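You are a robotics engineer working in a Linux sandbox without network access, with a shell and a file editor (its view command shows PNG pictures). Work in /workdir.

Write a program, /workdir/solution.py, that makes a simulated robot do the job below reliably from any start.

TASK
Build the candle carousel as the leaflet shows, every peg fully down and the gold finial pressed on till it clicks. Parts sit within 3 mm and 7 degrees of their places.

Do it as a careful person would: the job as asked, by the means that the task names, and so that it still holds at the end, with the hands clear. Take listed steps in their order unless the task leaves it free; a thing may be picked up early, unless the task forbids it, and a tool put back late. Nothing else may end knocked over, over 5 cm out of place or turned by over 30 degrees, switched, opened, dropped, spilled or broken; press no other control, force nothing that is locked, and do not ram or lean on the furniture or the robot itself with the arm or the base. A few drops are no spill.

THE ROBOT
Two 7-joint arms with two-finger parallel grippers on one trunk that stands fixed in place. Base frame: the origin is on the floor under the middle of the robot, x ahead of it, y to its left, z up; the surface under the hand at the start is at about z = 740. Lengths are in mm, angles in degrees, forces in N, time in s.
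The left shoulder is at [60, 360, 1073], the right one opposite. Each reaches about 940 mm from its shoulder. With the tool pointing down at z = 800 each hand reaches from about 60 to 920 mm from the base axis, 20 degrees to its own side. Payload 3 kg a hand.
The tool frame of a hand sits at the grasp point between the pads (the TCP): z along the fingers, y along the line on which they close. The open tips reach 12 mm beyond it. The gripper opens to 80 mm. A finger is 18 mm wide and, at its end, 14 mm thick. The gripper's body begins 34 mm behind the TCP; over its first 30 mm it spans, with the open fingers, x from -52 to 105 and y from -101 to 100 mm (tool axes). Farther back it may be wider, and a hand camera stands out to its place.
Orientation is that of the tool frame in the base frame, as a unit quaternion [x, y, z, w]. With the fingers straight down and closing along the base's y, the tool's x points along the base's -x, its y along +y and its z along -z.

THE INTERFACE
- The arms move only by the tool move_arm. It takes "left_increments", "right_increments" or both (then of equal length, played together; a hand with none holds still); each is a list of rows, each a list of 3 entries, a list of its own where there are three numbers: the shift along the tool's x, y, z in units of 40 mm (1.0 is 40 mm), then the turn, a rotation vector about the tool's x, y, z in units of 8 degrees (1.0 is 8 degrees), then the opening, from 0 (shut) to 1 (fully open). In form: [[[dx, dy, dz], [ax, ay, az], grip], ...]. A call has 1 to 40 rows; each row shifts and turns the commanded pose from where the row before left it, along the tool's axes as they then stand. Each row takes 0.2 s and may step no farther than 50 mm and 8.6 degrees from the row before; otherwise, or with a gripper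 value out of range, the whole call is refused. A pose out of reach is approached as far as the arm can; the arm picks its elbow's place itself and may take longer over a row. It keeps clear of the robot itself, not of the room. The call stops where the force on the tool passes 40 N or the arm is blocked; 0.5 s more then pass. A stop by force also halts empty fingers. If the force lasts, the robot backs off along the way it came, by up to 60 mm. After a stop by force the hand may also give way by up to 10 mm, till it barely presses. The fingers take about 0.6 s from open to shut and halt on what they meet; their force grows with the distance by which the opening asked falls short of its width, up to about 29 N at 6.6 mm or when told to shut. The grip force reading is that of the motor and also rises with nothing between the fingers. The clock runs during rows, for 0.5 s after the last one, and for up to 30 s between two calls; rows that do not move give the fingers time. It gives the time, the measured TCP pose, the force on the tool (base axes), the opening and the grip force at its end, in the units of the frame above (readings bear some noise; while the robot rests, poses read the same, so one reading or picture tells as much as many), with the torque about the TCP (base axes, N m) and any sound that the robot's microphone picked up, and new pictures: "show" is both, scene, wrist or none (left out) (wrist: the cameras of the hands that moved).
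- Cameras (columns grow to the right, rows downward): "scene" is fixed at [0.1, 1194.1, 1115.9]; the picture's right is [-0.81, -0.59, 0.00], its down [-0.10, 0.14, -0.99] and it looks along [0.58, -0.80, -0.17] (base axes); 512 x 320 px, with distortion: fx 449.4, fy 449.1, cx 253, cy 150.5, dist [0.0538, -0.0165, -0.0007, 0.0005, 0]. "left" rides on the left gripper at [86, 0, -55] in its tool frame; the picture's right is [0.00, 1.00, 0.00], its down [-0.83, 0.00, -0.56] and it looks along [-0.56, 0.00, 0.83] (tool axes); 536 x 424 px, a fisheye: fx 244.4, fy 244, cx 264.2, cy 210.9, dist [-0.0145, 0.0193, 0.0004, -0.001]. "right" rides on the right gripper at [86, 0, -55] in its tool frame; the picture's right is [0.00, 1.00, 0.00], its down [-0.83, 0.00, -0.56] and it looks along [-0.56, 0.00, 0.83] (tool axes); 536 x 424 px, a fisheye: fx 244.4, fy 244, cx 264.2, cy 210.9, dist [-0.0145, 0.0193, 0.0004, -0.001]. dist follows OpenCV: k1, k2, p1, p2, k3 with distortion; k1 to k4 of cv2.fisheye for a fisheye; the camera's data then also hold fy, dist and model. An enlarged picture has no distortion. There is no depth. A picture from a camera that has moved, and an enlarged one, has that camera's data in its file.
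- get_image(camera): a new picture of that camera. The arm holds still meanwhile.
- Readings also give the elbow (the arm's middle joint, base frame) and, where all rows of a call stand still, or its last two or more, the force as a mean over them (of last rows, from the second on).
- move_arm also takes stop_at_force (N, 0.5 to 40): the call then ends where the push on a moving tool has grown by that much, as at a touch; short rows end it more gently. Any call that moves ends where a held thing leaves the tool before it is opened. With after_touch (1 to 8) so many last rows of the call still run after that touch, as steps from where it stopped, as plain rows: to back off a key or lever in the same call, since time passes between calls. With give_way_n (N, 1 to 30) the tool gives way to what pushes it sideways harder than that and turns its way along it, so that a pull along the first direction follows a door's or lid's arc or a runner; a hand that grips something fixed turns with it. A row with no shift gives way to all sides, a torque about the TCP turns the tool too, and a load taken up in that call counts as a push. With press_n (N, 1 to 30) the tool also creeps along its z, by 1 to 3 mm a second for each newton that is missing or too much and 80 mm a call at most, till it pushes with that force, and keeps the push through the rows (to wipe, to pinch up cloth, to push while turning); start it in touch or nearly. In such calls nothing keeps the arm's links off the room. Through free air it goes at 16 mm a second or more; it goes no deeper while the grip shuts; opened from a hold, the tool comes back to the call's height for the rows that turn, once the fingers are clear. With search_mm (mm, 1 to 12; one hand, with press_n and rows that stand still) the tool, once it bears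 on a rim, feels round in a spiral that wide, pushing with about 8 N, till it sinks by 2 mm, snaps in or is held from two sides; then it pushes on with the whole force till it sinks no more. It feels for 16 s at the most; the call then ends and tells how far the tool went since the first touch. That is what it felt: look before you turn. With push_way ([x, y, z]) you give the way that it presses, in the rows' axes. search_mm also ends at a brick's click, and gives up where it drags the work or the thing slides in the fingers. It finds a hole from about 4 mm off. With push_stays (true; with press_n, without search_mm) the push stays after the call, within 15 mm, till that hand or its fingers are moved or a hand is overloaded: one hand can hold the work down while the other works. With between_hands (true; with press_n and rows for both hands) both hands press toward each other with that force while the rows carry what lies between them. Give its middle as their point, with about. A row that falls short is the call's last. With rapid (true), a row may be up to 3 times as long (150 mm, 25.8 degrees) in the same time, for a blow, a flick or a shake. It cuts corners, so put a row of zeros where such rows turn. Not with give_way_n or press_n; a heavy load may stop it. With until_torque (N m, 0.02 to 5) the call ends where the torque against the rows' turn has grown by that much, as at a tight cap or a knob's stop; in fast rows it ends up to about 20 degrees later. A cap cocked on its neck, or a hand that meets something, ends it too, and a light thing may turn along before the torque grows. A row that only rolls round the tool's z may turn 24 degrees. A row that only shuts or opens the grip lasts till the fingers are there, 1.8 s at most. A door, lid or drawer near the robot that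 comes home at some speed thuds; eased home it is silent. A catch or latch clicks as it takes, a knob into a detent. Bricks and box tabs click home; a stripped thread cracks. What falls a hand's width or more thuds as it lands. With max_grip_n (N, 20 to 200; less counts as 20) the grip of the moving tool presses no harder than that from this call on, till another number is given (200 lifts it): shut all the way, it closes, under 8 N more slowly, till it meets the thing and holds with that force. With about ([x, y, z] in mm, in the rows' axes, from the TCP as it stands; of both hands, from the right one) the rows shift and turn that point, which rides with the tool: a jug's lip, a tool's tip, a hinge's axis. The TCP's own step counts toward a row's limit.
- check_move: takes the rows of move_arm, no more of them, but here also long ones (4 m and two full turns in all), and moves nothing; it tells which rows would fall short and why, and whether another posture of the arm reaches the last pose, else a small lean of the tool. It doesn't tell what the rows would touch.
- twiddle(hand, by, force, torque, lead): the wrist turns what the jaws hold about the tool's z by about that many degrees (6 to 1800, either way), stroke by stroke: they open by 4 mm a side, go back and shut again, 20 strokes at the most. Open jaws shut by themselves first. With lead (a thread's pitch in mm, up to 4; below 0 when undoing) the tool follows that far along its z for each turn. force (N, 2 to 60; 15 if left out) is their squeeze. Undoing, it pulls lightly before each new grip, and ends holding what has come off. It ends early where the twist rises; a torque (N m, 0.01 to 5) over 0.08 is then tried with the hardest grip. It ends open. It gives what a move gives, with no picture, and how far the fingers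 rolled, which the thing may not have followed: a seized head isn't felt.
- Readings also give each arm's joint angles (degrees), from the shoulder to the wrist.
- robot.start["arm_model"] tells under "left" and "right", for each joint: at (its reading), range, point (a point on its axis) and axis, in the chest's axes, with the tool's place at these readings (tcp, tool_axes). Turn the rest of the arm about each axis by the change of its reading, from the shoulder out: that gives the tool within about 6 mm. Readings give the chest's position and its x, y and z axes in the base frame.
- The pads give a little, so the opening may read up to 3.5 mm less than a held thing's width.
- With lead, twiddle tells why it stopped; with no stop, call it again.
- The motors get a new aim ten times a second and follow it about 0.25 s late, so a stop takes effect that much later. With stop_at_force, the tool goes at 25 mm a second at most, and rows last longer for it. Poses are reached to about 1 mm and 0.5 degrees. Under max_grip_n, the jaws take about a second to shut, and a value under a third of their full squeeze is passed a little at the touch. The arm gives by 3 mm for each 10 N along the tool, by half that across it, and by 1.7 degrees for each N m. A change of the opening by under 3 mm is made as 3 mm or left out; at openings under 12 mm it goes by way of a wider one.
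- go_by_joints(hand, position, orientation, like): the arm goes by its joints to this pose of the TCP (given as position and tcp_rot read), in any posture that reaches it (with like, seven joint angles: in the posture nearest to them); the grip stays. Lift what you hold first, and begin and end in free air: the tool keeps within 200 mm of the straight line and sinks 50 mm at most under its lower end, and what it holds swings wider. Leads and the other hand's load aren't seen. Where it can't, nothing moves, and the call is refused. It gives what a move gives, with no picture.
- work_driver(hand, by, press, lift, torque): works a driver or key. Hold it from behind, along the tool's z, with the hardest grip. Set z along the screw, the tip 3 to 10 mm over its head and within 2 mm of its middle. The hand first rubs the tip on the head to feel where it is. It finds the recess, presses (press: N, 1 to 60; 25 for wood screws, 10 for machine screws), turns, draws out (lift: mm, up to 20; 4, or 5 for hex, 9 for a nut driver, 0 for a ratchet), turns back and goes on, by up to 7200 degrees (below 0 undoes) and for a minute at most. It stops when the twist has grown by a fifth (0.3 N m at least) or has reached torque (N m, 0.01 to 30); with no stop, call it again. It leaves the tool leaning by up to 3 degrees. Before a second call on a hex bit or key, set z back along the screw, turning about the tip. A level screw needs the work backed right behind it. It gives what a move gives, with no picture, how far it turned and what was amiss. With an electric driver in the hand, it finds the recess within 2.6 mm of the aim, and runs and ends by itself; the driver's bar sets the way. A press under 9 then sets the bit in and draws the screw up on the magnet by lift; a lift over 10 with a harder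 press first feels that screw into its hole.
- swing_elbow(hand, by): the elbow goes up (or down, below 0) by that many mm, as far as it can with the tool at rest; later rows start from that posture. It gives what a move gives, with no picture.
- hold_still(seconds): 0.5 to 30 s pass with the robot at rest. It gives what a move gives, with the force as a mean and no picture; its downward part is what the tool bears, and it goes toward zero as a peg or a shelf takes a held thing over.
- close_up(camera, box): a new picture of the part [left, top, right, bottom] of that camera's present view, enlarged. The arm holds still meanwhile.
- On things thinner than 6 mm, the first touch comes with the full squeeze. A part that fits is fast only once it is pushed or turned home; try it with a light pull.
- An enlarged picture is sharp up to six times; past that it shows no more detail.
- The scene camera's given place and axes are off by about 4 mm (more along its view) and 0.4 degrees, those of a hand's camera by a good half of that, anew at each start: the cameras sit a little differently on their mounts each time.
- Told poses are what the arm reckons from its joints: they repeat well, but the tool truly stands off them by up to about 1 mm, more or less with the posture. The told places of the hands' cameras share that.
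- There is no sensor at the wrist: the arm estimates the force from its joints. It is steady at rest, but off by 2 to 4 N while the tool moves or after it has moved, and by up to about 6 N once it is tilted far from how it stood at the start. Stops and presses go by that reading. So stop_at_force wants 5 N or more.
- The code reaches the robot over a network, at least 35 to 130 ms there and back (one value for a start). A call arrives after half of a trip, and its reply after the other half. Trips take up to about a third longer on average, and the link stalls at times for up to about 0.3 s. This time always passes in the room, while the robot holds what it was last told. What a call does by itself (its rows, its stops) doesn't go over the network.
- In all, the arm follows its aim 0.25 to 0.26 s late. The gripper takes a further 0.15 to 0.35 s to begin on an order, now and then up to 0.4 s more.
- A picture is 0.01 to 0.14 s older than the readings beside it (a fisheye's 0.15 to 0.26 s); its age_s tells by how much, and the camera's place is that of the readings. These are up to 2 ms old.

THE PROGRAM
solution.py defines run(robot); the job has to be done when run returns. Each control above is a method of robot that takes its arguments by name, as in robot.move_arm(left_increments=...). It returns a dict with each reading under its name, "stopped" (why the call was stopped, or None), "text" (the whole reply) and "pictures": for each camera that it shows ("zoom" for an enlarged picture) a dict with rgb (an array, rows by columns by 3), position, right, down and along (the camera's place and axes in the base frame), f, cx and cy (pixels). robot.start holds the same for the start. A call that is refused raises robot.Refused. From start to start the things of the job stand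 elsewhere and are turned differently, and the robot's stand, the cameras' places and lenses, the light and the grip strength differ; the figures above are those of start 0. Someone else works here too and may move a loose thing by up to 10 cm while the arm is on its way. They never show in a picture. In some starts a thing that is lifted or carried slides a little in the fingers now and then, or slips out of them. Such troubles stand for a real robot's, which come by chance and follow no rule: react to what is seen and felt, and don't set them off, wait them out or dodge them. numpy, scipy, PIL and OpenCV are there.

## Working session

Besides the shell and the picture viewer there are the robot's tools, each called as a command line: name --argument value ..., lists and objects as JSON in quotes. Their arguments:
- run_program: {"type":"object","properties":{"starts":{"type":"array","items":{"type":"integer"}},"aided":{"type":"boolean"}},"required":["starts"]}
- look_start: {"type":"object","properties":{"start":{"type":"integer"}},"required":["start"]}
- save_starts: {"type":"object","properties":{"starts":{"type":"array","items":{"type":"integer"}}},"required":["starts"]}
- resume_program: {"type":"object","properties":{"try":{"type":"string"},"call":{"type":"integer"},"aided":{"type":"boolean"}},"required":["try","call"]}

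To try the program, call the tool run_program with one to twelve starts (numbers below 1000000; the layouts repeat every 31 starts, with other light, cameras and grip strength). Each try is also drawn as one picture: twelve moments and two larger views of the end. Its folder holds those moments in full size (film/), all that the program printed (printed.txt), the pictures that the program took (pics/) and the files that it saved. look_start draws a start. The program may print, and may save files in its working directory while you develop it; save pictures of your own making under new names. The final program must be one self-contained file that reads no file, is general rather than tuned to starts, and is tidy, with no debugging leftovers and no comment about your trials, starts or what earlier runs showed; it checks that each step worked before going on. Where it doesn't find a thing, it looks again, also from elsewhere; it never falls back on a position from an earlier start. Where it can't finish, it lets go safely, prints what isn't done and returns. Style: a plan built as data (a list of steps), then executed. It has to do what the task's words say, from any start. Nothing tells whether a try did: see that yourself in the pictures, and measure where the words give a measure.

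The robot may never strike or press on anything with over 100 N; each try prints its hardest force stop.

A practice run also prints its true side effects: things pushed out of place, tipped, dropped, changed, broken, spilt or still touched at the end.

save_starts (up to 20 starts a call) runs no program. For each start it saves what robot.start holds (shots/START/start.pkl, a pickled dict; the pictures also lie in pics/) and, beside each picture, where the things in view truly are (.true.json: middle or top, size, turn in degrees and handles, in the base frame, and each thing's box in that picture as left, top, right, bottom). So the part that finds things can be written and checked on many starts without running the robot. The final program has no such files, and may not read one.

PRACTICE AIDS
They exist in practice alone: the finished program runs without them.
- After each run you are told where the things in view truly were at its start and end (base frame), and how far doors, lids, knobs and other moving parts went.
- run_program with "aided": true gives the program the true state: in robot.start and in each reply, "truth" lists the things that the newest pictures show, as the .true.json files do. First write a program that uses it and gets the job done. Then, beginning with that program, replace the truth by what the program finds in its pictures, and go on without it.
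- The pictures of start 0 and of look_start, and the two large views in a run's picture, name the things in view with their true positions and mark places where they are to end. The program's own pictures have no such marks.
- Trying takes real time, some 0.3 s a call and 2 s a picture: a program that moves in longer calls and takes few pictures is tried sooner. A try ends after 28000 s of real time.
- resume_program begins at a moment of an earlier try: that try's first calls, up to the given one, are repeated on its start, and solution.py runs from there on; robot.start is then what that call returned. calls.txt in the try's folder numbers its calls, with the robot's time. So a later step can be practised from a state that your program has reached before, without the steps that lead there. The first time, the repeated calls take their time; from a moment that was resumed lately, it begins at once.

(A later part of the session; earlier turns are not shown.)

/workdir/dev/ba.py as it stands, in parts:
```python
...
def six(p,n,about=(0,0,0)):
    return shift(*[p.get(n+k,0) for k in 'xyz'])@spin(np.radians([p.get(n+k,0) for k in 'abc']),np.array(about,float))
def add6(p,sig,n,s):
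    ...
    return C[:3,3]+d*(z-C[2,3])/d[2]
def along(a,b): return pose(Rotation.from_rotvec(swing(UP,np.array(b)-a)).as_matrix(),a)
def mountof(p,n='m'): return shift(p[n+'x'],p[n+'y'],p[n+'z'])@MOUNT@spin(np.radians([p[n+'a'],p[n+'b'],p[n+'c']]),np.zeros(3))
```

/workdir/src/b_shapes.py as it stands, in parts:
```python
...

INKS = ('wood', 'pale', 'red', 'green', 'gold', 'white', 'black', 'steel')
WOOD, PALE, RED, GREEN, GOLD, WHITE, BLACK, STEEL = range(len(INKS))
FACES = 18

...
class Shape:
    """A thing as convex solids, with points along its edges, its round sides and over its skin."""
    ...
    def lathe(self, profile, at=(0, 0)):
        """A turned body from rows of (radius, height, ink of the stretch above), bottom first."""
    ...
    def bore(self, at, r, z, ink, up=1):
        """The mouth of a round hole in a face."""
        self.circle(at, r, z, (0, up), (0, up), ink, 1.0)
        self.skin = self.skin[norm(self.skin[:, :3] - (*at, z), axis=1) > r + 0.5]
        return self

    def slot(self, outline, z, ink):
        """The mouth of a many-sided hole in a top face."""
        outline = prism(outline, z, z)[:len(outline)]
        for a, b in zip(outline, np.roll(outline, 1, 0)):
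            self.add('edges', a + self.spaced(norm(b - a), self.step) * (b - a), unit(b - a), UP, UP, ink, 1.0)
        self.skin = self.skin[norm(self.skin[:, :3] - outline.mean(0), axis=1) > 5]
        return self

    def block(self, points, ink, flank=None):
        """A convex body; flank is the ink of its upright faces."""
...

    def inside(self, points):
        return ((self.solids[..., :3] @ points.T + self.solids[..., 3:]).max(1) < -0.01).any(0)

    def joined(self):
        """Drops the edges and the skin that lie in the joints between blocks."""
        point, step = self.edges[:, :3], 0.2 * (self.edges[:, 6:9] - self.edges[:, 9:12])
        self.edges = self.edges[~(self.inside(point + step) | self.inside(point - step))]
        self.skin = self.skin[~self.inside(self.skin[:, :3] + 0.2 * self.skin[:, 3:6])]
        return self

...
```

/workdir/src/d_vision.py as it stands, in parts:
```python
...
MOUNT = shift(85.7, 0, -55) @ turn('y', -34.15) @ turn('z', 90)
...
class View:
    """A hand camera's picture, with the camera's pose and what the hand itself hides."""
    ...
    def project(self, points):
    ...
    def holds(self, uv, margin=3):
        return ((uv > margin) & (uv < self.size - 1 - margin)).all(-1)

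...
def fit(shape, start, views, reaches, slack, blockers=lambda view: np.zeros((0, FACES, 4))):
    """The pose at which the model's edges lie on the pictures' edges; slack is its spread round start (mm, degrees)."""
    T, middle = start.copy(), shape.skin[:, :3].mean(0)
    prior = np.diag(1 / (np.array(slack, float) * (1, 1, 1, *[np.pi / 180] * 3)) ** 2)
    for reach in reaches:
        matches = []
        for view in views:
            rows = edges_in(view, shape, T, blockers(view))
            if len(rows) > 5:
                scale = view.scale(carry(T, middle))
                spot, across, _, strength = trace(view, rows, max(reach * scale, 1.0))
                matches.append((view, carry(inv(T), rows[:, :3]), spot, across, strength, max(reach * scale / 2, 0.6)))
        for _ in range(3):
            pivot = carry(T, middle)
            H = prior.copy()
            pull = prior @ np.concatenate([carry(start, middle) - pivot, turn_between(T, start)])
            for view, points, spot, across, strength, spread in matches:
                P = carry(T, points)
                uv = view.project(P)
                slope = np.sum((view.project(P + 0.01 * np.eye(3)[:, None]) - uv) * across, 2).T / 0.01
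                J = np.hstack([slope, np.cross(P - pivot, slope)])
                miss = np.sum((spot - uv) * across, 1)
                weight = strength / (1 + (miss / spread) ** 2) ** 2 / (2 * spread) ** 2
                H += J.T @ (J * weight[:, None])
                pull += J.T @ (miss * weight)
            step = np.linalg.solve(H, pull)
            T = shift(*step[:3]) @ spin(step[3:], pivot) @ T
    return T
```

View /workdir/view/a.png

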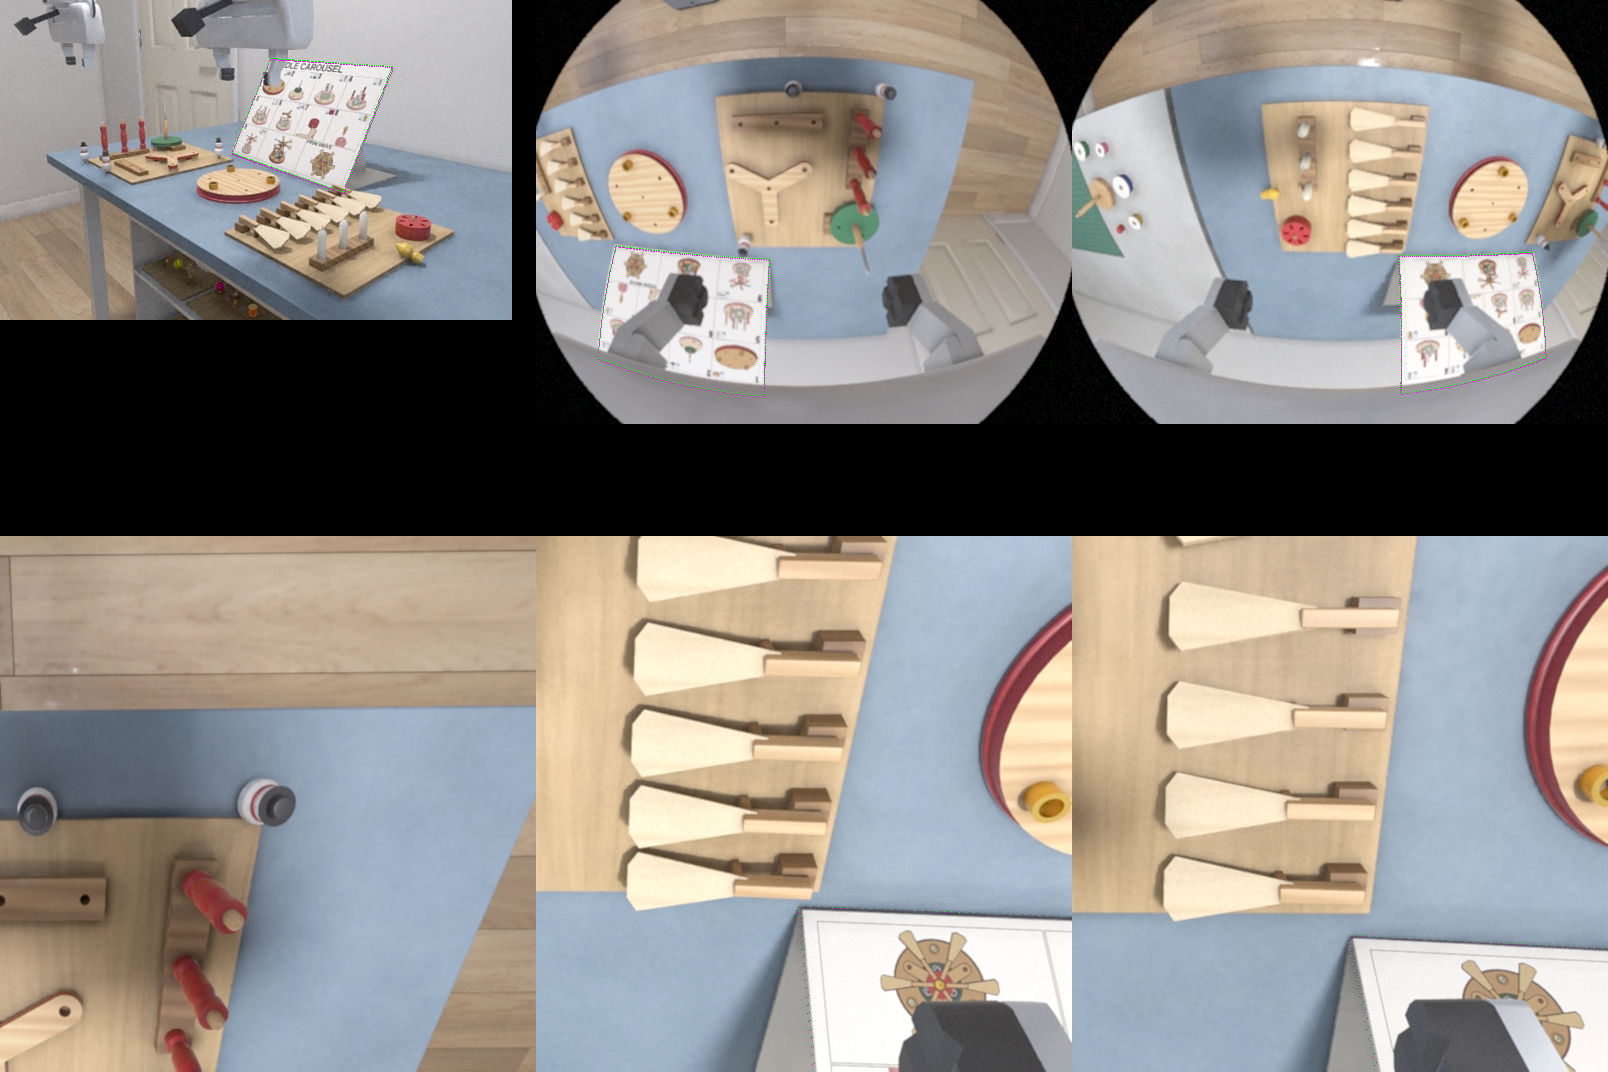

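```bash
cd /workdir; cat > src/a_geometry.py <<'E'
"""Builds the candle carousel: finds each part with the hand cameras, plans a grasp, sets it in and checks it."""
from dataclasses import dataclass, field

import cv2
import numpy as np
from numpy.linalg import inv, norm
from scipy.spatial import ConvexHull
from scipy.spatial.transform import Rotation

# ---------------------------------------------------------------- geometry (stacks of 4 x 4 poses; mm, degrees)

UP = np.array([0.0, 0.0, 1.0])


def pose(rot=np.eye(3), at=(0, 0, 0)):
    T = np.zeros(np.broadcast_shapes(np.shape(rot)[:-2], np.shape(at)[:-1]) + (4, 4))
    T[..., :3, :3], T[..., :3, 3], T[..., 3, 3] = rot, at, 1
    return T


def shift(x=0.0, y=0.0, z=0.0):
    return pose(at=np.stack(np.broadcast_arrays(x, y, z), -1))


def spin(vector, about=(0, 0, 0)):
    """The turn by a rotation vector about a point."""
    vector, about = np.radians(vector), np.asarray(about, float)
    R = Rotation.from_rotvec(vector.reshape(-1, 3)).as_matrix().reshape(vector.shape + (3,))
    return pose(R, about - (R @ about[..., None])[..., 0])


def turn(axis, degrees):
    return spin(np.multiply.outer(degrees, np.eye(3)['xyz'.index(axis)]))


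def product(*stacks):
    """Every way of chaining one pose from each stack."""
    T = np.eye(4)[None]
    for stack in stacks:
        T = (T[:, None] @ np.reshape(stack, (1, -1, 4, 4))).reshape(-1, 4, 4)
    return T


def carry(T, points):
    points = np.asarray(points, float)
    return points @ np.swapaxes(T[..., :3, :3], -1, -2) + (T[..., :3, 3] if points.ndim == 1 else T[..., None, :3, 3])


def unit(v):
    return v / np.maximum(norm(v, axis=-1, keepdims=True), 1e-9)


def angle(a, b):
    return np.degrees(np.arccos(np.clip(np.sum(unit(a) * unit(b), -1), -1, 1)))


def rotation_of(T):
    vectors = Rotation.from_matrix(T[..., :3, :3].reshape(-1, 3, 3)).as_rotvec()
    return np.degrees(vectors).reshape(T.shape[:-2] + (3,))


def swing(a, b):
    """The smallest rotation vector that takes direction a to direction b."""
    return unit(np.cross(a, b)) * angle(a, b)[..., None]


def heading(T):
    return np.degrees(np.arctan2(T[..., 1, 0], T[..., 0, 0]))


def wrap(degrees, period=360):
    return (degrees + period / 2) % period - period / 2


def ring(radius, count, start=0.0):
    a = np.radians(start) + np.arange(count) * 2 * np.pi / count
    return radius * np.stack([np.cos(a), np.sin(a)], 1)


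def round_about(count, start=0.0):
    return turn('z', start + np.arange(count) * 360 / count)


def corners(x, y, z):
    return np.array([(a, b, c) for a in x for b in y for c in z], float)


def prism(outline, z0, z1):
    return np.array([(x, y, z) for z in (z0, z1) for x, y in outline], float)


SAME, DOWN = pose(), turn('y', 180)


E
python3 - <<'E'
s=open('/workdir/src/b_shapes.py').read()
s=s.replace("""INKS = ('wood', 'pale', 'red', 'green', 'gold', 'white', 'black', 'steel')
WOOD, PALE, RED, GREEN, GOLD, WHITE, BLACK, STEEL = range(len(INKS))
""","""WOOD, PALE, RED, GREEN, GOLD, WHITE, BLACK, STEEL, BLUE, OAK = range(10)
""")
s=s.replace("""    def inside(self, points):""","""    def box(self, x, y, half_x, half_y, z0, z1, ink):
        return self.block(corners((x - half_x, x + half_x), (y - half_y, y + half_y), (z0, z1)), ink)

    def inside(self, points):""")
open('/workdir/src/b_shapes.py','w').write(s)
s=open('/workdir/src/d_vision.py').read()
s=s.replace("prior = np.diag(1 / (np.array(slack, float) * (1, 1, 1, *[np.pi / 180] * 3)) ** 2)","prior = np.diag(1 / np.array(slack, float) ** 2)")
s=s.replace("turn_between(T, start)","rotation_of(start @ inv(T))").replace("np.cross(P - pivot, slope)]","np.radians(np.cross(P - pivot, slope))]")
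open('/workdir/src/d_vision.py','w').write(s)
s=open('/workdir/dev/ba.py').read()
s=s.replace("spin(np.radians([p.get(n+k,0) for k in 'abc']),np.array(about,float))","spin([p.get(n+k,0) for k in 'abc'],about)").replace("spin(np.radians([p[n+'a'],p[n+'b'],p[n+'c']]),np.zeros(3))","spin([p[n+'a'],p[n+'b'],p[n+'c']])").replace("pose(Rotation.from_rotvec(swing(UP,np.array(b)-a)).as_matrix(),a)","shift(*a)@spin(swing(UP,np.array(b)-a))")
open('/workdir/dev/ba.py','w').write(s)
E
cat > src/c_parts.py <<'E'
def plinth_shape():
    shape = Shape(2).lathe([(94.3, 0, RED), (94.3, 3, RED), (92, 6, RED), (92, 20, WOOD)]).bore((0, 0), 3.1, 20, WOOD)
    for hole, cup in zip(ring(68, 3), ring(74, 3, 60)):
        shape.bore(hole, 4.1, 20, WOOD).lathe([(10.5, 20, GOLD), (10.5, 33, GOLD)], cup).bore(cup, 6.55, 33, GOLD)
    return shape


def turntable_shape():
    shape = Shape(1.5).lathe([(2, 0, STEEL), (3, 2, STEEL), (3, 12, GOLD), (8, 12, GOLD), (8, 14, GREEN),
                              (46, 14, GREEN), (46, 25, GREEN), (6, 25, WOOD), (6, 80.5, WOOD), (3, 85.5, STEEL),
                              (3, 138, STEEL), (1.8, 140, STEEL)])
    for hole in ring(30, 3, 60):
        shape.bore(hole, 3.1, 25, GREEN).bore(hole, 3.1, 14, GREEN, -1)
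    return shape


def snowman_shape():
    return Shape(1).lathe([(2, 0, WOOD), (3, 2, WOOD), (3, 10, WHITE), (8, 10, WHITE), (11.4, 15, WHITE),
                           (11.4, 25.2, WHITE), (7.9, 31.7, RED), (9.4, 31.7, RED), (9.4, 35.1, RED),
                           (7.8, 35.1, WHITE), (8.7, 39, WHITE), (8.5, 45, WHITE), (6.6, 48.4, BLACK),
                           (9.7, 48.4, BLACK), (9.7, 50.3, BLACK), (6, 50.3, BLACK), (5.2, 60, BLACK)])


def pillar_shape():
    return Shape(1.2).lathe([(2.2, 0, WOOD), (4, 3, WOOD), (4, 12, RED), (8.4, 12, RED), (8.4, 24, RED), (5.8, 28, RED),
                             (8.4, 41.5, RED), (8.4, 62.5, RED), (5.8, 76, RED), (8.4, 80, RED), (8.4, 92, RED),
                             (4, 92, WOOD), (4, 101, WOOD), (2.2, 104, WOOD)])


def candle_shape():
    return Shape(1).lathe([(5.1, 0, WHITE), (6.3, 2, WHITE), (6.3, 52.7, WHITE), (2.3, 58.2, WHITE)])


def canopy_shape():
    shape = Shape(1.5)
    arm = np.vstack([ring(12.5, 16, -90)[:9] + (68, 0), [(7.217, 12.5), (-0.01, 0), (7.217, -12.5)]])
    for T in round_about(3):
        shape.block(carry(T, prism(arm, 0, 8)), WOOD, RED)
    shape.joined()
    for hole, r in [((0, 0), 3.55)] + [(hole, 4.45) for hole in ring(68, 3)]:
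        shape.bore(hole, r, 8, WOOD).bore(hole, r, 0, WOOD, -1)
    return shape


def hub_shape():
    shape = Shape(1).lathe([(28, 0, RED), (28, 24, RED), (3, 24, WOOD), (3, 31, WOOD), (2, 33, WOOD)])
    for T in round_about(6):
        shape.slot(carry(T, [(13.9, -2.6, 0), (24.1, -2.6, 0), (24.1, 2.6, 0), (13.9, 2.6, 0)])[:, :2], 24, RED)
    return shape.bore((0, 0), 3.1, 0, RED, -1)


def finial_shape():
    return Shape(1).lathe([(7.7, 0, GOLD), (7.7, 10.6, GOLD), (4.7, 14.9, GOLD), (10, 20.7, GOLD), (9.9, 29.7, GOLD),
                           (0.4, 42.2, GOLD)]).bore((0, 0), 3, 0, GOLD, -1)


def vane_shape():
    blade = [(x, side * y) for x, y in ((33, 5.8), (98.5, 18.5), (105, 10.1)) for side in (1, -1)]
    shape = Shape(1.2).box(17.75, 0, 22.75, 4.45, 0, 10, WOOD).box(0, 0, 5, 2.45, -12, 0.01, WOOD)
    return shape.block(carry(shift(z=4.7) @ turn('x', 30), prism(blade, -1.1, 1.1)), PALE).joined()


def left_tray_shape():
    shape = Shape(3).box(0, 0, 149.7, 129.7, 0, 8, OAK).box(-60, 90, 68, 13, 8, 21, WOOD)
    return shape.box(-105, -35, 13, 68, 8, 19.5, WOOD).box(85, 66, 23, 23, 8, 21, WOOD)


def right_tray_shape():
    shape = Shape(3).box(0, 0, 149.7, 129.7, 0, 8, OAK).box(-63, -60, 65, 13, 8, 22.5, WOOD)
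    for x in range(-125, 126, 50):
        shape.box(x, 110, 9, 10.5, 8, 22, WOOD).box(x, 73, 4, 2.3, 8, 21, WOOD)
    return shape


def leaflet_shape():
    return Shape(5).block(carry(shift(z=4.5) @ turn('y', 28.5), corners((0, 4), (-210, 210), (0, 298))), WHITE)


E
cat > src/f_arm.py <<'E'
# ---------------------------------------------------------------- the arms

class Trouble(Exception):
    """A step did not go as it should."""


class Chain:
    """An arm's joints, for telling which poses it reaches and where its wrist then is."""

    def __init__(self, start, side):
        model = start['arm_model'][side]
        chest = pose(np.transpose(start['chest axes']), start['chest position'])
        self.home, self.range = np.array(model['at']), np.array(model['range'])
        self.axes, self.points = unit(model['axis'] @ chest[:3, :3].T), carry(chest, model['point'])
        self.tool = chest @ pose(Rotation.from_matrix(np.transpose(model['tool_axes'])).as_matrix(), model['tcp'])
        self.shoulder, self.sign = self.points[0], 1 if side == 'left' else -1

    def forward(self, q):
        T, axes, points = pose(at=q[:, :3] * 0), [], []
        for i, turned in enumerate((q - self.home).T):
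            axes.append(T[:, :3, :3] @ self.axes[i])
            points.append(carry(T, self.points[i]))
            T = T @ spin(np.outer(turned, self.axes[i]), self.points[i])
        return T @ self.tool, np.stack(axes, 1), np.stack(points, 1)

    def split(self, T):
        """A pose as position, lean and a yaw that is counted the way the last joint winds."""
        lean = swing(-UP, T[..., :3, 2])
        out = T[..., :3, 3] - self.shoulder
        middle = np.degrees(np.arctan2(out[..., 1], out[..., 0])) - 45 * self.sign
        yaw = middle + wrap(heading(spin(-lean) @ T @ DOWN) - middle)
        return np.concatenate([T[..., :3, 3], lean, yaw[..., None]], -1)

    @staticmethod
    def join(v):
        return pose(at=v[..., :3]) @ spin(v[..., 3:6]) @ turn('z', v[..., 6]) @ DOWN


class Arm:
    """One arm: its commanded pose, its fingers, its camera and what it holds."""

    def __init__(self, robot, side):
        self.robot, self.side, self.reading = robot, side, robot.start
        self.chain, self.mount = Chain(robot.start, side), MOUNT
        self.lens = dict(robot.start['pictures'][side])
        self.aim, self.opening = self.told(), self.width()

    def read(self, name):
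        return np.array(self.reading[f'{self.side}_{name}'], float)

    def told(self):
        return pose(Rotation.from_quat(self.read('tcp_rot')).as_matrix(), self.read('position'))

    def width(self):
        return float(self.read('width'))

    def rows(self, path):
        steps = inv(np.concatenate([[self.aim], path[:-1]])) @ path
        grip = float(np.clip(self.opening / 80, 0, 1))
        return [[(step[:3, 3] / 40).tolist(), (rotation_of(step) / 8).tolist(), grip] for step in steps]

    def line(self, start, end, pace=48.0):
        """Poses from start to end, a row's length apart."""
        a, b = self.chain.split(start), self.chain.split(end)
        d = b - a
        count = int(np.ceil(max(norm(d[:3]) / pace, norm(d[3:]) / min(pace, 7.5), 1)))
        return self.chain.join(a + d * np.linspace(0, 1, count + 1)[1:, None])

    def play(self, path, **options):
        """Runs along the poses; tells why the robot stopped, if it did."""
        for first in range(0, len(path), 40):
            part = path[first:first + 40]
            self.reading = self.robot.move_arm(**{f'{self.side}_increments': self.rows(part)}, **options)
            if self.reading['stopped']:
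                self.aim = self.told()
                return self.reading['stopped']
            self.aim = part[-1]
        return None

    def go(self, *stops, pace=48.0, **options):
        legs = [self.line(a, b, pace) for a, b in zip((self.aim,) + stops, stops)]
        return self.play(np.concatenate(legs), **options)

    def fingers(self, opening):
        self.opening = opening
        self.play(self.aim[None])

    def view(self):
        picture = self.robot.get_image(camera=self.side)['pictures'][self.side]
        return View(picture, self.mount, self.width())

    def zoom(self, points):
        """An enlarged picture that takes in the points."""
        camera = self.told() @ MOUNT
        now = dict(self.lens, position=camera[:3, 3], right=camera[:3, 0], down=camera[:3, 1], along=camera[:3, 2])
        wide = View(now, self.mount, self.width())
        uv = np.clip(wide.project(points), 0, wide.size)
        middle, half = (uv.min(0) + uv.max(0)) / 2, np.maximum(np.ptp(uv, axis=0) / 2, 30)
        box = np.clip([middle - half, middle + half + 1], 0, wide.size).astype(int).ravel().tolist()
        return View(self.robot.close_up(camera=self.side, box=box)['pictures']['zoom'], self.mount, self.width())


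E
cat > dev/build.sh <<'E'
#!/bin/bash
# usage: build.sh [extra files]  -> solution.py
cd /workdir; cat src/[a-y]_*.py "$@" > solution.py; python3 -c "import ast;ast.parse(open('solution.py').read())" && wc -l solution.py
E
chmod +x dev/build.sh
cat > dev/e2.py <<'E'
def run(robot):
    import pickle
    out=[]
    A={s:Arm(robot,s) for s in ('left','right')}
    a=A['left']; A['right'].go(shift(350,-550,1050)@DOWN)
    rng=np.random.default_rng(1)
    for i in range(30):
        az=rng.uniform(0,360); t=rng.choice([0,20,35,45,60,75]); yaw=rng.uniform(-200,110)
        T=a.chain.join(np.array([rng.uniform(520,760),rng.uniform(0,550),rng.uniform(1010,1040)+(t>50)*30,t*np.cos(np.radians(az)),t*np.sin(np.radians(az)),0,yaw]))
        if T[0,2]<-.1: T[0,3]=min(T[0,3],600)
        path=a.line(a.aim,T); k=max(1,len(path)//38+1); q0=a.read('joint angles'); A0=a.aim
        r=robot.check_move(left_increments=a.rows(path[::-k][::-1]))
        if i<2: print(r.keys())
        txt=r['text']; st=None; t0=a.reading['t']
        st=a.play(path); e=inv(T)@a.told()
        print(i,t,len(path),round(a.reading['t']-t0,1),txt[:330],'|',st,np.round(e[:3,3],1),np.round(rotation_of(e),1),a.read('joint angles'))
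        out.append((A0,q0,T,a.told(),a.read('joint angles'),a.read('elbow'),txt,st))
        if st: a.aim=a.told()
    pickle.dump((robot.start['arm_model'],out),open('ik.pkl','wb'))
E
dev/build.sh dev/e2.py
```

```text
562 solution.py
```

run_program --starts '[3]'

```text
start 3: the program ran to its end; ended at 117 s after 61 calls; force stops 0; side effects: none; picture: runs/010_start3/film.png
truly, at the start (base frame, mm): carousel plinth middle [764.0, 139.0, 756.0], turned -85.0 degrees; carousel turntable middle [821.0, 549.0, 818.0], turned -113.0 degrees; carousel snowman middle [589.0, 441.0, 770.0], turned 3.0 degrees; carousel snowman middle [585.0, 572.0, 770.0], turned -47.0 degrees; carousel snowman middle [863.0, 344.0, 778.0], turned -64.0 degrees; carousel pillar middle [630.0, 540.0, 801.0], turned -90.0 degrees; carousel pillar middle [685.0, 540.0, 801.0], turned -90.0 degrees; carousel pillar middle [740.0, 540.0, 801.0], turned -90.0 degrees; carousel canopy middle [767.0, 398.0, 760.0], turned -90.0 degrees; vane hub middle [828.0, -250.0, 764.0], turned 20.0 degrees; carousel vane middle [620.0, -99.0, 763.0], turned -90.0 degrees; carousel vane middle [670.0, -99.0, 763.0], turned -90.0 degrees; carousel vane middle [720.0, -99.0, 763.0], turned -90.0 degrees; carousel vane middle [770.0, -99.0, 763.0], turned -90.0 degrees; carousel vane middle [820.0, -99.0, 763.0], turned -90.0 degrees; carousel vane middle [870.0, -99.0, 763.0], turned -90.0 degrees
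truly, at the end (base frame, mm): carousel plinth middle [764.0, 139.0, 756.0], turned -85.0 degrees; carousel turntable middle [821.0, 549.0, 818.0], turned -113.0 degrees; carousel snowman middle [589.0, 441.0, 770.0], turned 3.0 degrees; carousel snowman middle [585.0, 572.0, 770.0], turned -47.0 degrees; carousel snowman middle [863.0, 344.0, 778.0], turned -64.0 degrees; carousel pillar middle [638.0, 548.0, 802.0], turned -89.0 degrees; carousel pillar middle [685.0, 540.0, 801.0], turned -90.0 degrees; carousel pillar middle [740.0, 540.0, 801.0], turned -90.0 degrees; carousel canopy middle [767.0, 398.0, 760.0], turned -90.0 degrees; vane hub middle [828.0, -250.0, 764.0], turned 20.0 degrees; carousel vane middle [620.0, -99.0, 763.0], turned -90.0 degrees; carousel vane middle [670.0, -99.0, 763.0], turned -90.0 degrees; carousel vane middle [720.0, -99.0, 763.0], turned -90.0 degrees; carousel vane middle [770.0, -99.0, 763.0], turned -90.0 degrees; carousel vane middle [820.0, -99.0, 763.0], turned -90.0 degrees; carousel vane middle [870.0, -99.0, 763.0], turned -90.0 degrees
]
15 60 15 3.7 every row is in reach | None [-127.6 -119.4   25.2] [27.3 -4.4  8.6] [ 28.   50.5 -54.   90.6  23.8  89.6  19.9]
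16 60 10 2.6 every row is in reach | None [-85.7  67.1 -47.1] [  8.9 -12.   25.2] [ 16.2  33.7 -30.3  96.6  54.9 103.5 -31.4]
17 20 13 3.3 every row is in reach | None [ 25.9 124.3  75.9] [-17.4 -22.4   6.9] [  24.4   18.8  -34.5  123.    39.9   47.4 -110.9]
18 45 9 2.5 every row is in reach | None [71.  47.9 55. ] [-17.3 -21.8  -8.3] [  11.7   25.4  -20.8  109.4  135.5   36.4 -185.1]
19 45 13 3.3 every row is in reach | None [-77.8 165.5  34.8] [ -2.2 -21.8  19.3] [-11.7  58.6 -30.4  64.3  43.7 102.5 -86.8]
20 20 13 3.2 every row is in reach | None [109.8  56.4  63.8] [-28.4  -0.7   6.4] [  11.7   25.9  -25.6  109.6   36.3   52.3 -159.2]
21 0 8 2.2 every row is in reach | None [55.2 77.9 30.4] [-17.  -23.7   0.2] [  27.8   19.9  -28.   112.6   47.9   32.5 -103.9]
22 60 9 3.5 every row is in reach | None [ 41.4 -13.4  94. ] [-16.8  -6.3 -22.9] [ 79.9  54.8 -65.3 136.4  32.9 -32.3 -57.4]
23 60 15 3.7 every row is in reach | None [99.  41.1  8.8] [-28.   -1.1   7.7] [  39.7   39.7  -42.5   78.3   20.6  104.5 -121.1]
24 75 25 5.8 every row is in reach | None [  2.9 -33.4 102.9] [ 12.9   5.5 -25.7] [ 70.8  85.5 -86.8 107.8  32.6  37.   57.3]
25 60 19 7.4 left hand would fall short: row 16, 17, 18, 19 (row 16: joint 2, 5 at its end (1 is at the shoulder); short by 6.0 mm and 3.0 degrees; another posture of the arm reaches the last pose) | None [87.3 89.1 81.6] [-11.7 -11.3 -17.1] [ -97.5   98.5   79.3  138.2 -163.7   32.1   54.9]
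26 75 22 4.9 every row is in reach | None [-112.  -100.8   58.1] [19.2 14.4  2. ] [-29.3  65.   48.8  55.6 -59.5 131.9  59.2]
27 45 9 2.6 every row is in reach | None [ -77.5 -140.9   12.2] [ 1.2 23.1 -4.8] [  4.2  48.2   5.9  54.6  -3.2 107.5 118.9]
28 75 33 2.2 left hand would fall short: row 8, 9, 10, 11, 12, 14, 15, 16, 17, 18, 19, 20, 21, 22, 23, 24, 25, 26, 27, 28, 29, 30, 31, 32 (row 8: the arm is stretched; short by 3.0 mm and 4.0 degrees; no clear posture reaches the last pose from here) | None [180.7  32.6  38.1] [-24.   65.  161.9] [  7.3  61.9   6.1  29.4  -7.9 124.3  64. ]
29 60 36 1.6 left hand would fall short: row 2, 18, 19, 20, 21, 22, 23, 24, 25, 26, 27, 28, 29, 30, 31, 32, 33, 34, 35, 36 (row 2: the arm is stretched; short by 3.0 mm and 3.0 degrees; another posture of the arm reaches the last pose) | None [  97.4 -121.8   60.1] [ -2.2 -56.1  12.1] [ 12.   63.9  -1.   27.8  -6.9 127.7  76.7]
```

```bash
cd /workdir; ls; wc -l src/*.py dev/*.py; head -c 5000 runs/010_start3/printed.txt
```

```text
dev
pics
runs
shots
solution.py
src
start0
view
   94 src/a_geometry.py
  146 src/b_shapes.py
   78 src/c_parts.py
  123 src/d_vision.py
  102 src/f_arm.py
   62 dev/ba.py
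   61 dev/base.py
   60 dev/e1.py
   19 dev/e2.py
   13 dev/lay.py
   21 dev/lib.py
   27 dev/m1.py
   11 dev/m10.py
   28 dev/m2.py
   14 dev/m3.py
   40 dev/m4.py
   29 dev/m5.py
   33 dev/m6.py
   27 dev/m7.py
   14 dev/m8.py
   25 dev/m9.py
   18 dev/mont.py
   26 dev/ortho.py
 1071 total
dict_keys(['stopped', 'text', 'every row is in reach', 'pictures'])
0 60 23 7.8 every row is in reach | None [-0.1  0.3  0.2] [0.1 0.1 0.2] [  -3.4   28.7    8.4   92.2   63.    66.8 -182.9]
dict_keys(['stopped', 'text', 'every row is in reach', 'pictures'])
1 75 19 5.1 every row is in reach | None [0.6 0.1 0.6] [-0.3 -0.3 -0.1] [106.2  61.6 -82.2 113.7 -26.3  24.9  -1.3]
2 60 22 6.0 every row is in reach | None [-0.1 -0.1  0.4] [-0.1  0.   0.4] [ 63.8   2.3 -67.3 131.2  74.3  64.7  -5.2]
3 20 26 5.8 every row is in reach | None [0.4 0.2 0.3] [-0.1 -0.1  0.3] [  46.9   15.   -61.2  114.5   26.8   76.3 -163.1]
4 0 32 7.0 every row is in reach | None [ 0.4 -0.5 -0.2] [ 0.1 -0.2 -0.3] [ 67.3  58.8 -86.3  98.   59.2  82.6  70.8]
5 75 11 2.0 left hand would fall short: row 7, 8, 9, 10, 11 (row 7: the arm is stretched; short by 6.0 mm and 2.0 degrees; no clear posture reaches the last pose from here) | None [-62.2 -71.   19.7] [21.9 19.8  0.9] [ 42.4  69.7 -70.6  32.3  40.8 138.6 100.1]
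6 35 15 3.8 every row is in reach | None [-56.3   5.9 129.5] [ 24.9  10.5 -11.2] [ 90.   63.  -81.1 145.7 151.9  50.5  -3.5]
7 45 15 3.7 every row is in reach | None [-95.5   7.8  83.9] [ 17.  -20.4 -11.1] [ 72.7  81.2 -88.1 112.1  64.5  66.  -29.7]
8 45 10 2.6 every row is in reach | None [31.8 84.3 39.6] [ -6.1 -21.4 -18.5] [ 90.6  82.5 -86.9 110.5  96.9  23.8 -58.4]
9 45 13 3.2 every row is in reach | None [-62.8  83.9 123.4] [28.4 -7.  -3.3] [ 41.4  56.1 -67.3 133.2 143.2  93.3 -57.9]
10 20 9 2.5 every row is in reach | None [-76.8 -51.1  70. ] [28.   6.1 -4.2] [ 77.3  64.1 -86.5 118.5  76.7  63.4  28.4]
11 75 12 3.0 every row is in reach | None [-64.3 -58.6  92.5] [ 16.9  -7.3 -22.4] [ 54.5  85.2 -82.4  98.7  33.4  41.6   0.7]
12 60 13 3.1 every row is in reach | None [-96.3  20.4  -5.9] [26.2 -8.5  9.4] [ 53.1  57.3 -70.3  66.1  48.2 121.2  36.2]
13 45 20 4.7 every row is in reach | None [62.4 59.6 46.9] [-12.5 -16.6 -20.1] [ 97.2  64.6 -82.6 112.4  35.8  25.4 -44.2]
14 75 20 4.6 every row is in reach | None [-24.3  11.1  94.3] [  7.   4. -28.] [ 91.5  92.4 -91.4 113.3  32.3  35.1 106.8]
15 60 15 3.7 every row is in reach | None [-127.6 -119.4   25.2] [27.3 -4.4  8.6] [ 28.   50.5 -54.   90.6  23.8  89.6  19.9]
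16 60 10 2.6 every row is in reach | None [-85.7  67.1 -47.1] [  8.9 -12.   25.2] [ 16.2  33.7 -30.3  96.6  54.9 103.5 -31.4]
17 20 13 3.3 every row is in reach | None [ 25.9 124.3  75.9] [-17.4 -22.4   6.9] [  24.4   18.8  -34.5  123.    39.9   47.4 -110.9]
18 45 9 2.5 every row is in reach | None [71.  47.9 55. ] [-17.3 -21.8  -8.3] [  11.7   25.4  -20.8  109.4  135.5   36.4 -185.1]
19 45 13 3.3 every row is in reach | None [-77.8 165.5  34.8] [ -2.2 -21.8  19.3] [-11.7  58.6 -30.4  64.3  43.7 102.5 -86.8]
20 20 13 3.2 every row is in reach | None [109.8  56.4  63.8] [-28.4  -0.7   6.4] [  11.7   25.9  -25.6  109.6   36.3   52.3 -159.2]
21 0 8 2.2 every row is in reach | None [55.2 77.9 30.4] [-17.  -23.7   0.2] [  27.8   19.9  -28.   112.6   47.9   32.5 -103.9]
22 60 9 3.5 every row is in reach | None [ 41.4 -13.4  94. ] [-16.8  -6.3 -22.9] [ 79.9  54.8 -65.3 136.4  32.9 -32.3 -57.4]
23 60 15 3.7 every row is in reach | None [99.  41.1  8.8] [-28.   -1.1   7.7] [  39.7   39.7  -42.5   78.3   20.6  104.5 -121.1]
24 75 25 5.8 every row is in reach | None [  2.9 -33.4 102.9] [ 12.9   5.5 -25.7] [ 70.8  85.5 -86.8 107.8  32.6  37.   57.3]
25 60 19 7.4 left hand would fall short: row 16, 17, 18, 19 (row 16: joint 2, 5 at its end (1 is at the shoulder); short by 6.0 mm and 3.0 degrees; another posture of the arm reaches the last pose) | None [87.3 89.1 81.6] [-11.7 -11.3 -17.1] [ -97.5   98.5   79.3  138.2 -163.7   32.1   54.9]
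26 75 22 4.9 every row is in reach | None [-112.  -100.8   58.1] [19.2 14.4  2. ] [-29.3  65.   48.8  55.6 -59.5 131.9  59.2]
27 45 9 2.6 every row is in reach | None [ -77.5 -140.9   12.2] [ 1.2 23.1 -4.8] [  4.2  48.2   5.9  54.6  -3.2 107.5 118.9]
28 75 33 2.2 left hand would fall short: row 8, 9, 10, 11, 12, 14, 15, 16, 17, 18, 19, 20, 21, 22, 23, 24, 25, 26, 27, 28, 29, 30, 31, 32 (row 8: the arm is stretched; short by 3.0 mm and 4.0 degrees; no clear posture reaches the last pose from here) | None [180.7  32.6  38.1] [-24.   65.  161.9] [  7.3  61.9   6.1  29.4  -7.9 124.3  64. ]
29 60 36 1.6 left hand would fall short: row 2, 18, 19, 20, 21, 22, 23, 24, 25, 26, 27, 28, 29, 30, 31, 32, 33, 34, 35, 36 (row 2: the arm is stretched; short by 3.0 mm and 3.0 degrees; another posture of the arm reaches the last pose) | None [  97.4 -121.8   60.1] [ -2.2 -56.1  12.1] [ 12.   63.9  -1.   27.8  -6.9 127.7  76.7]
```

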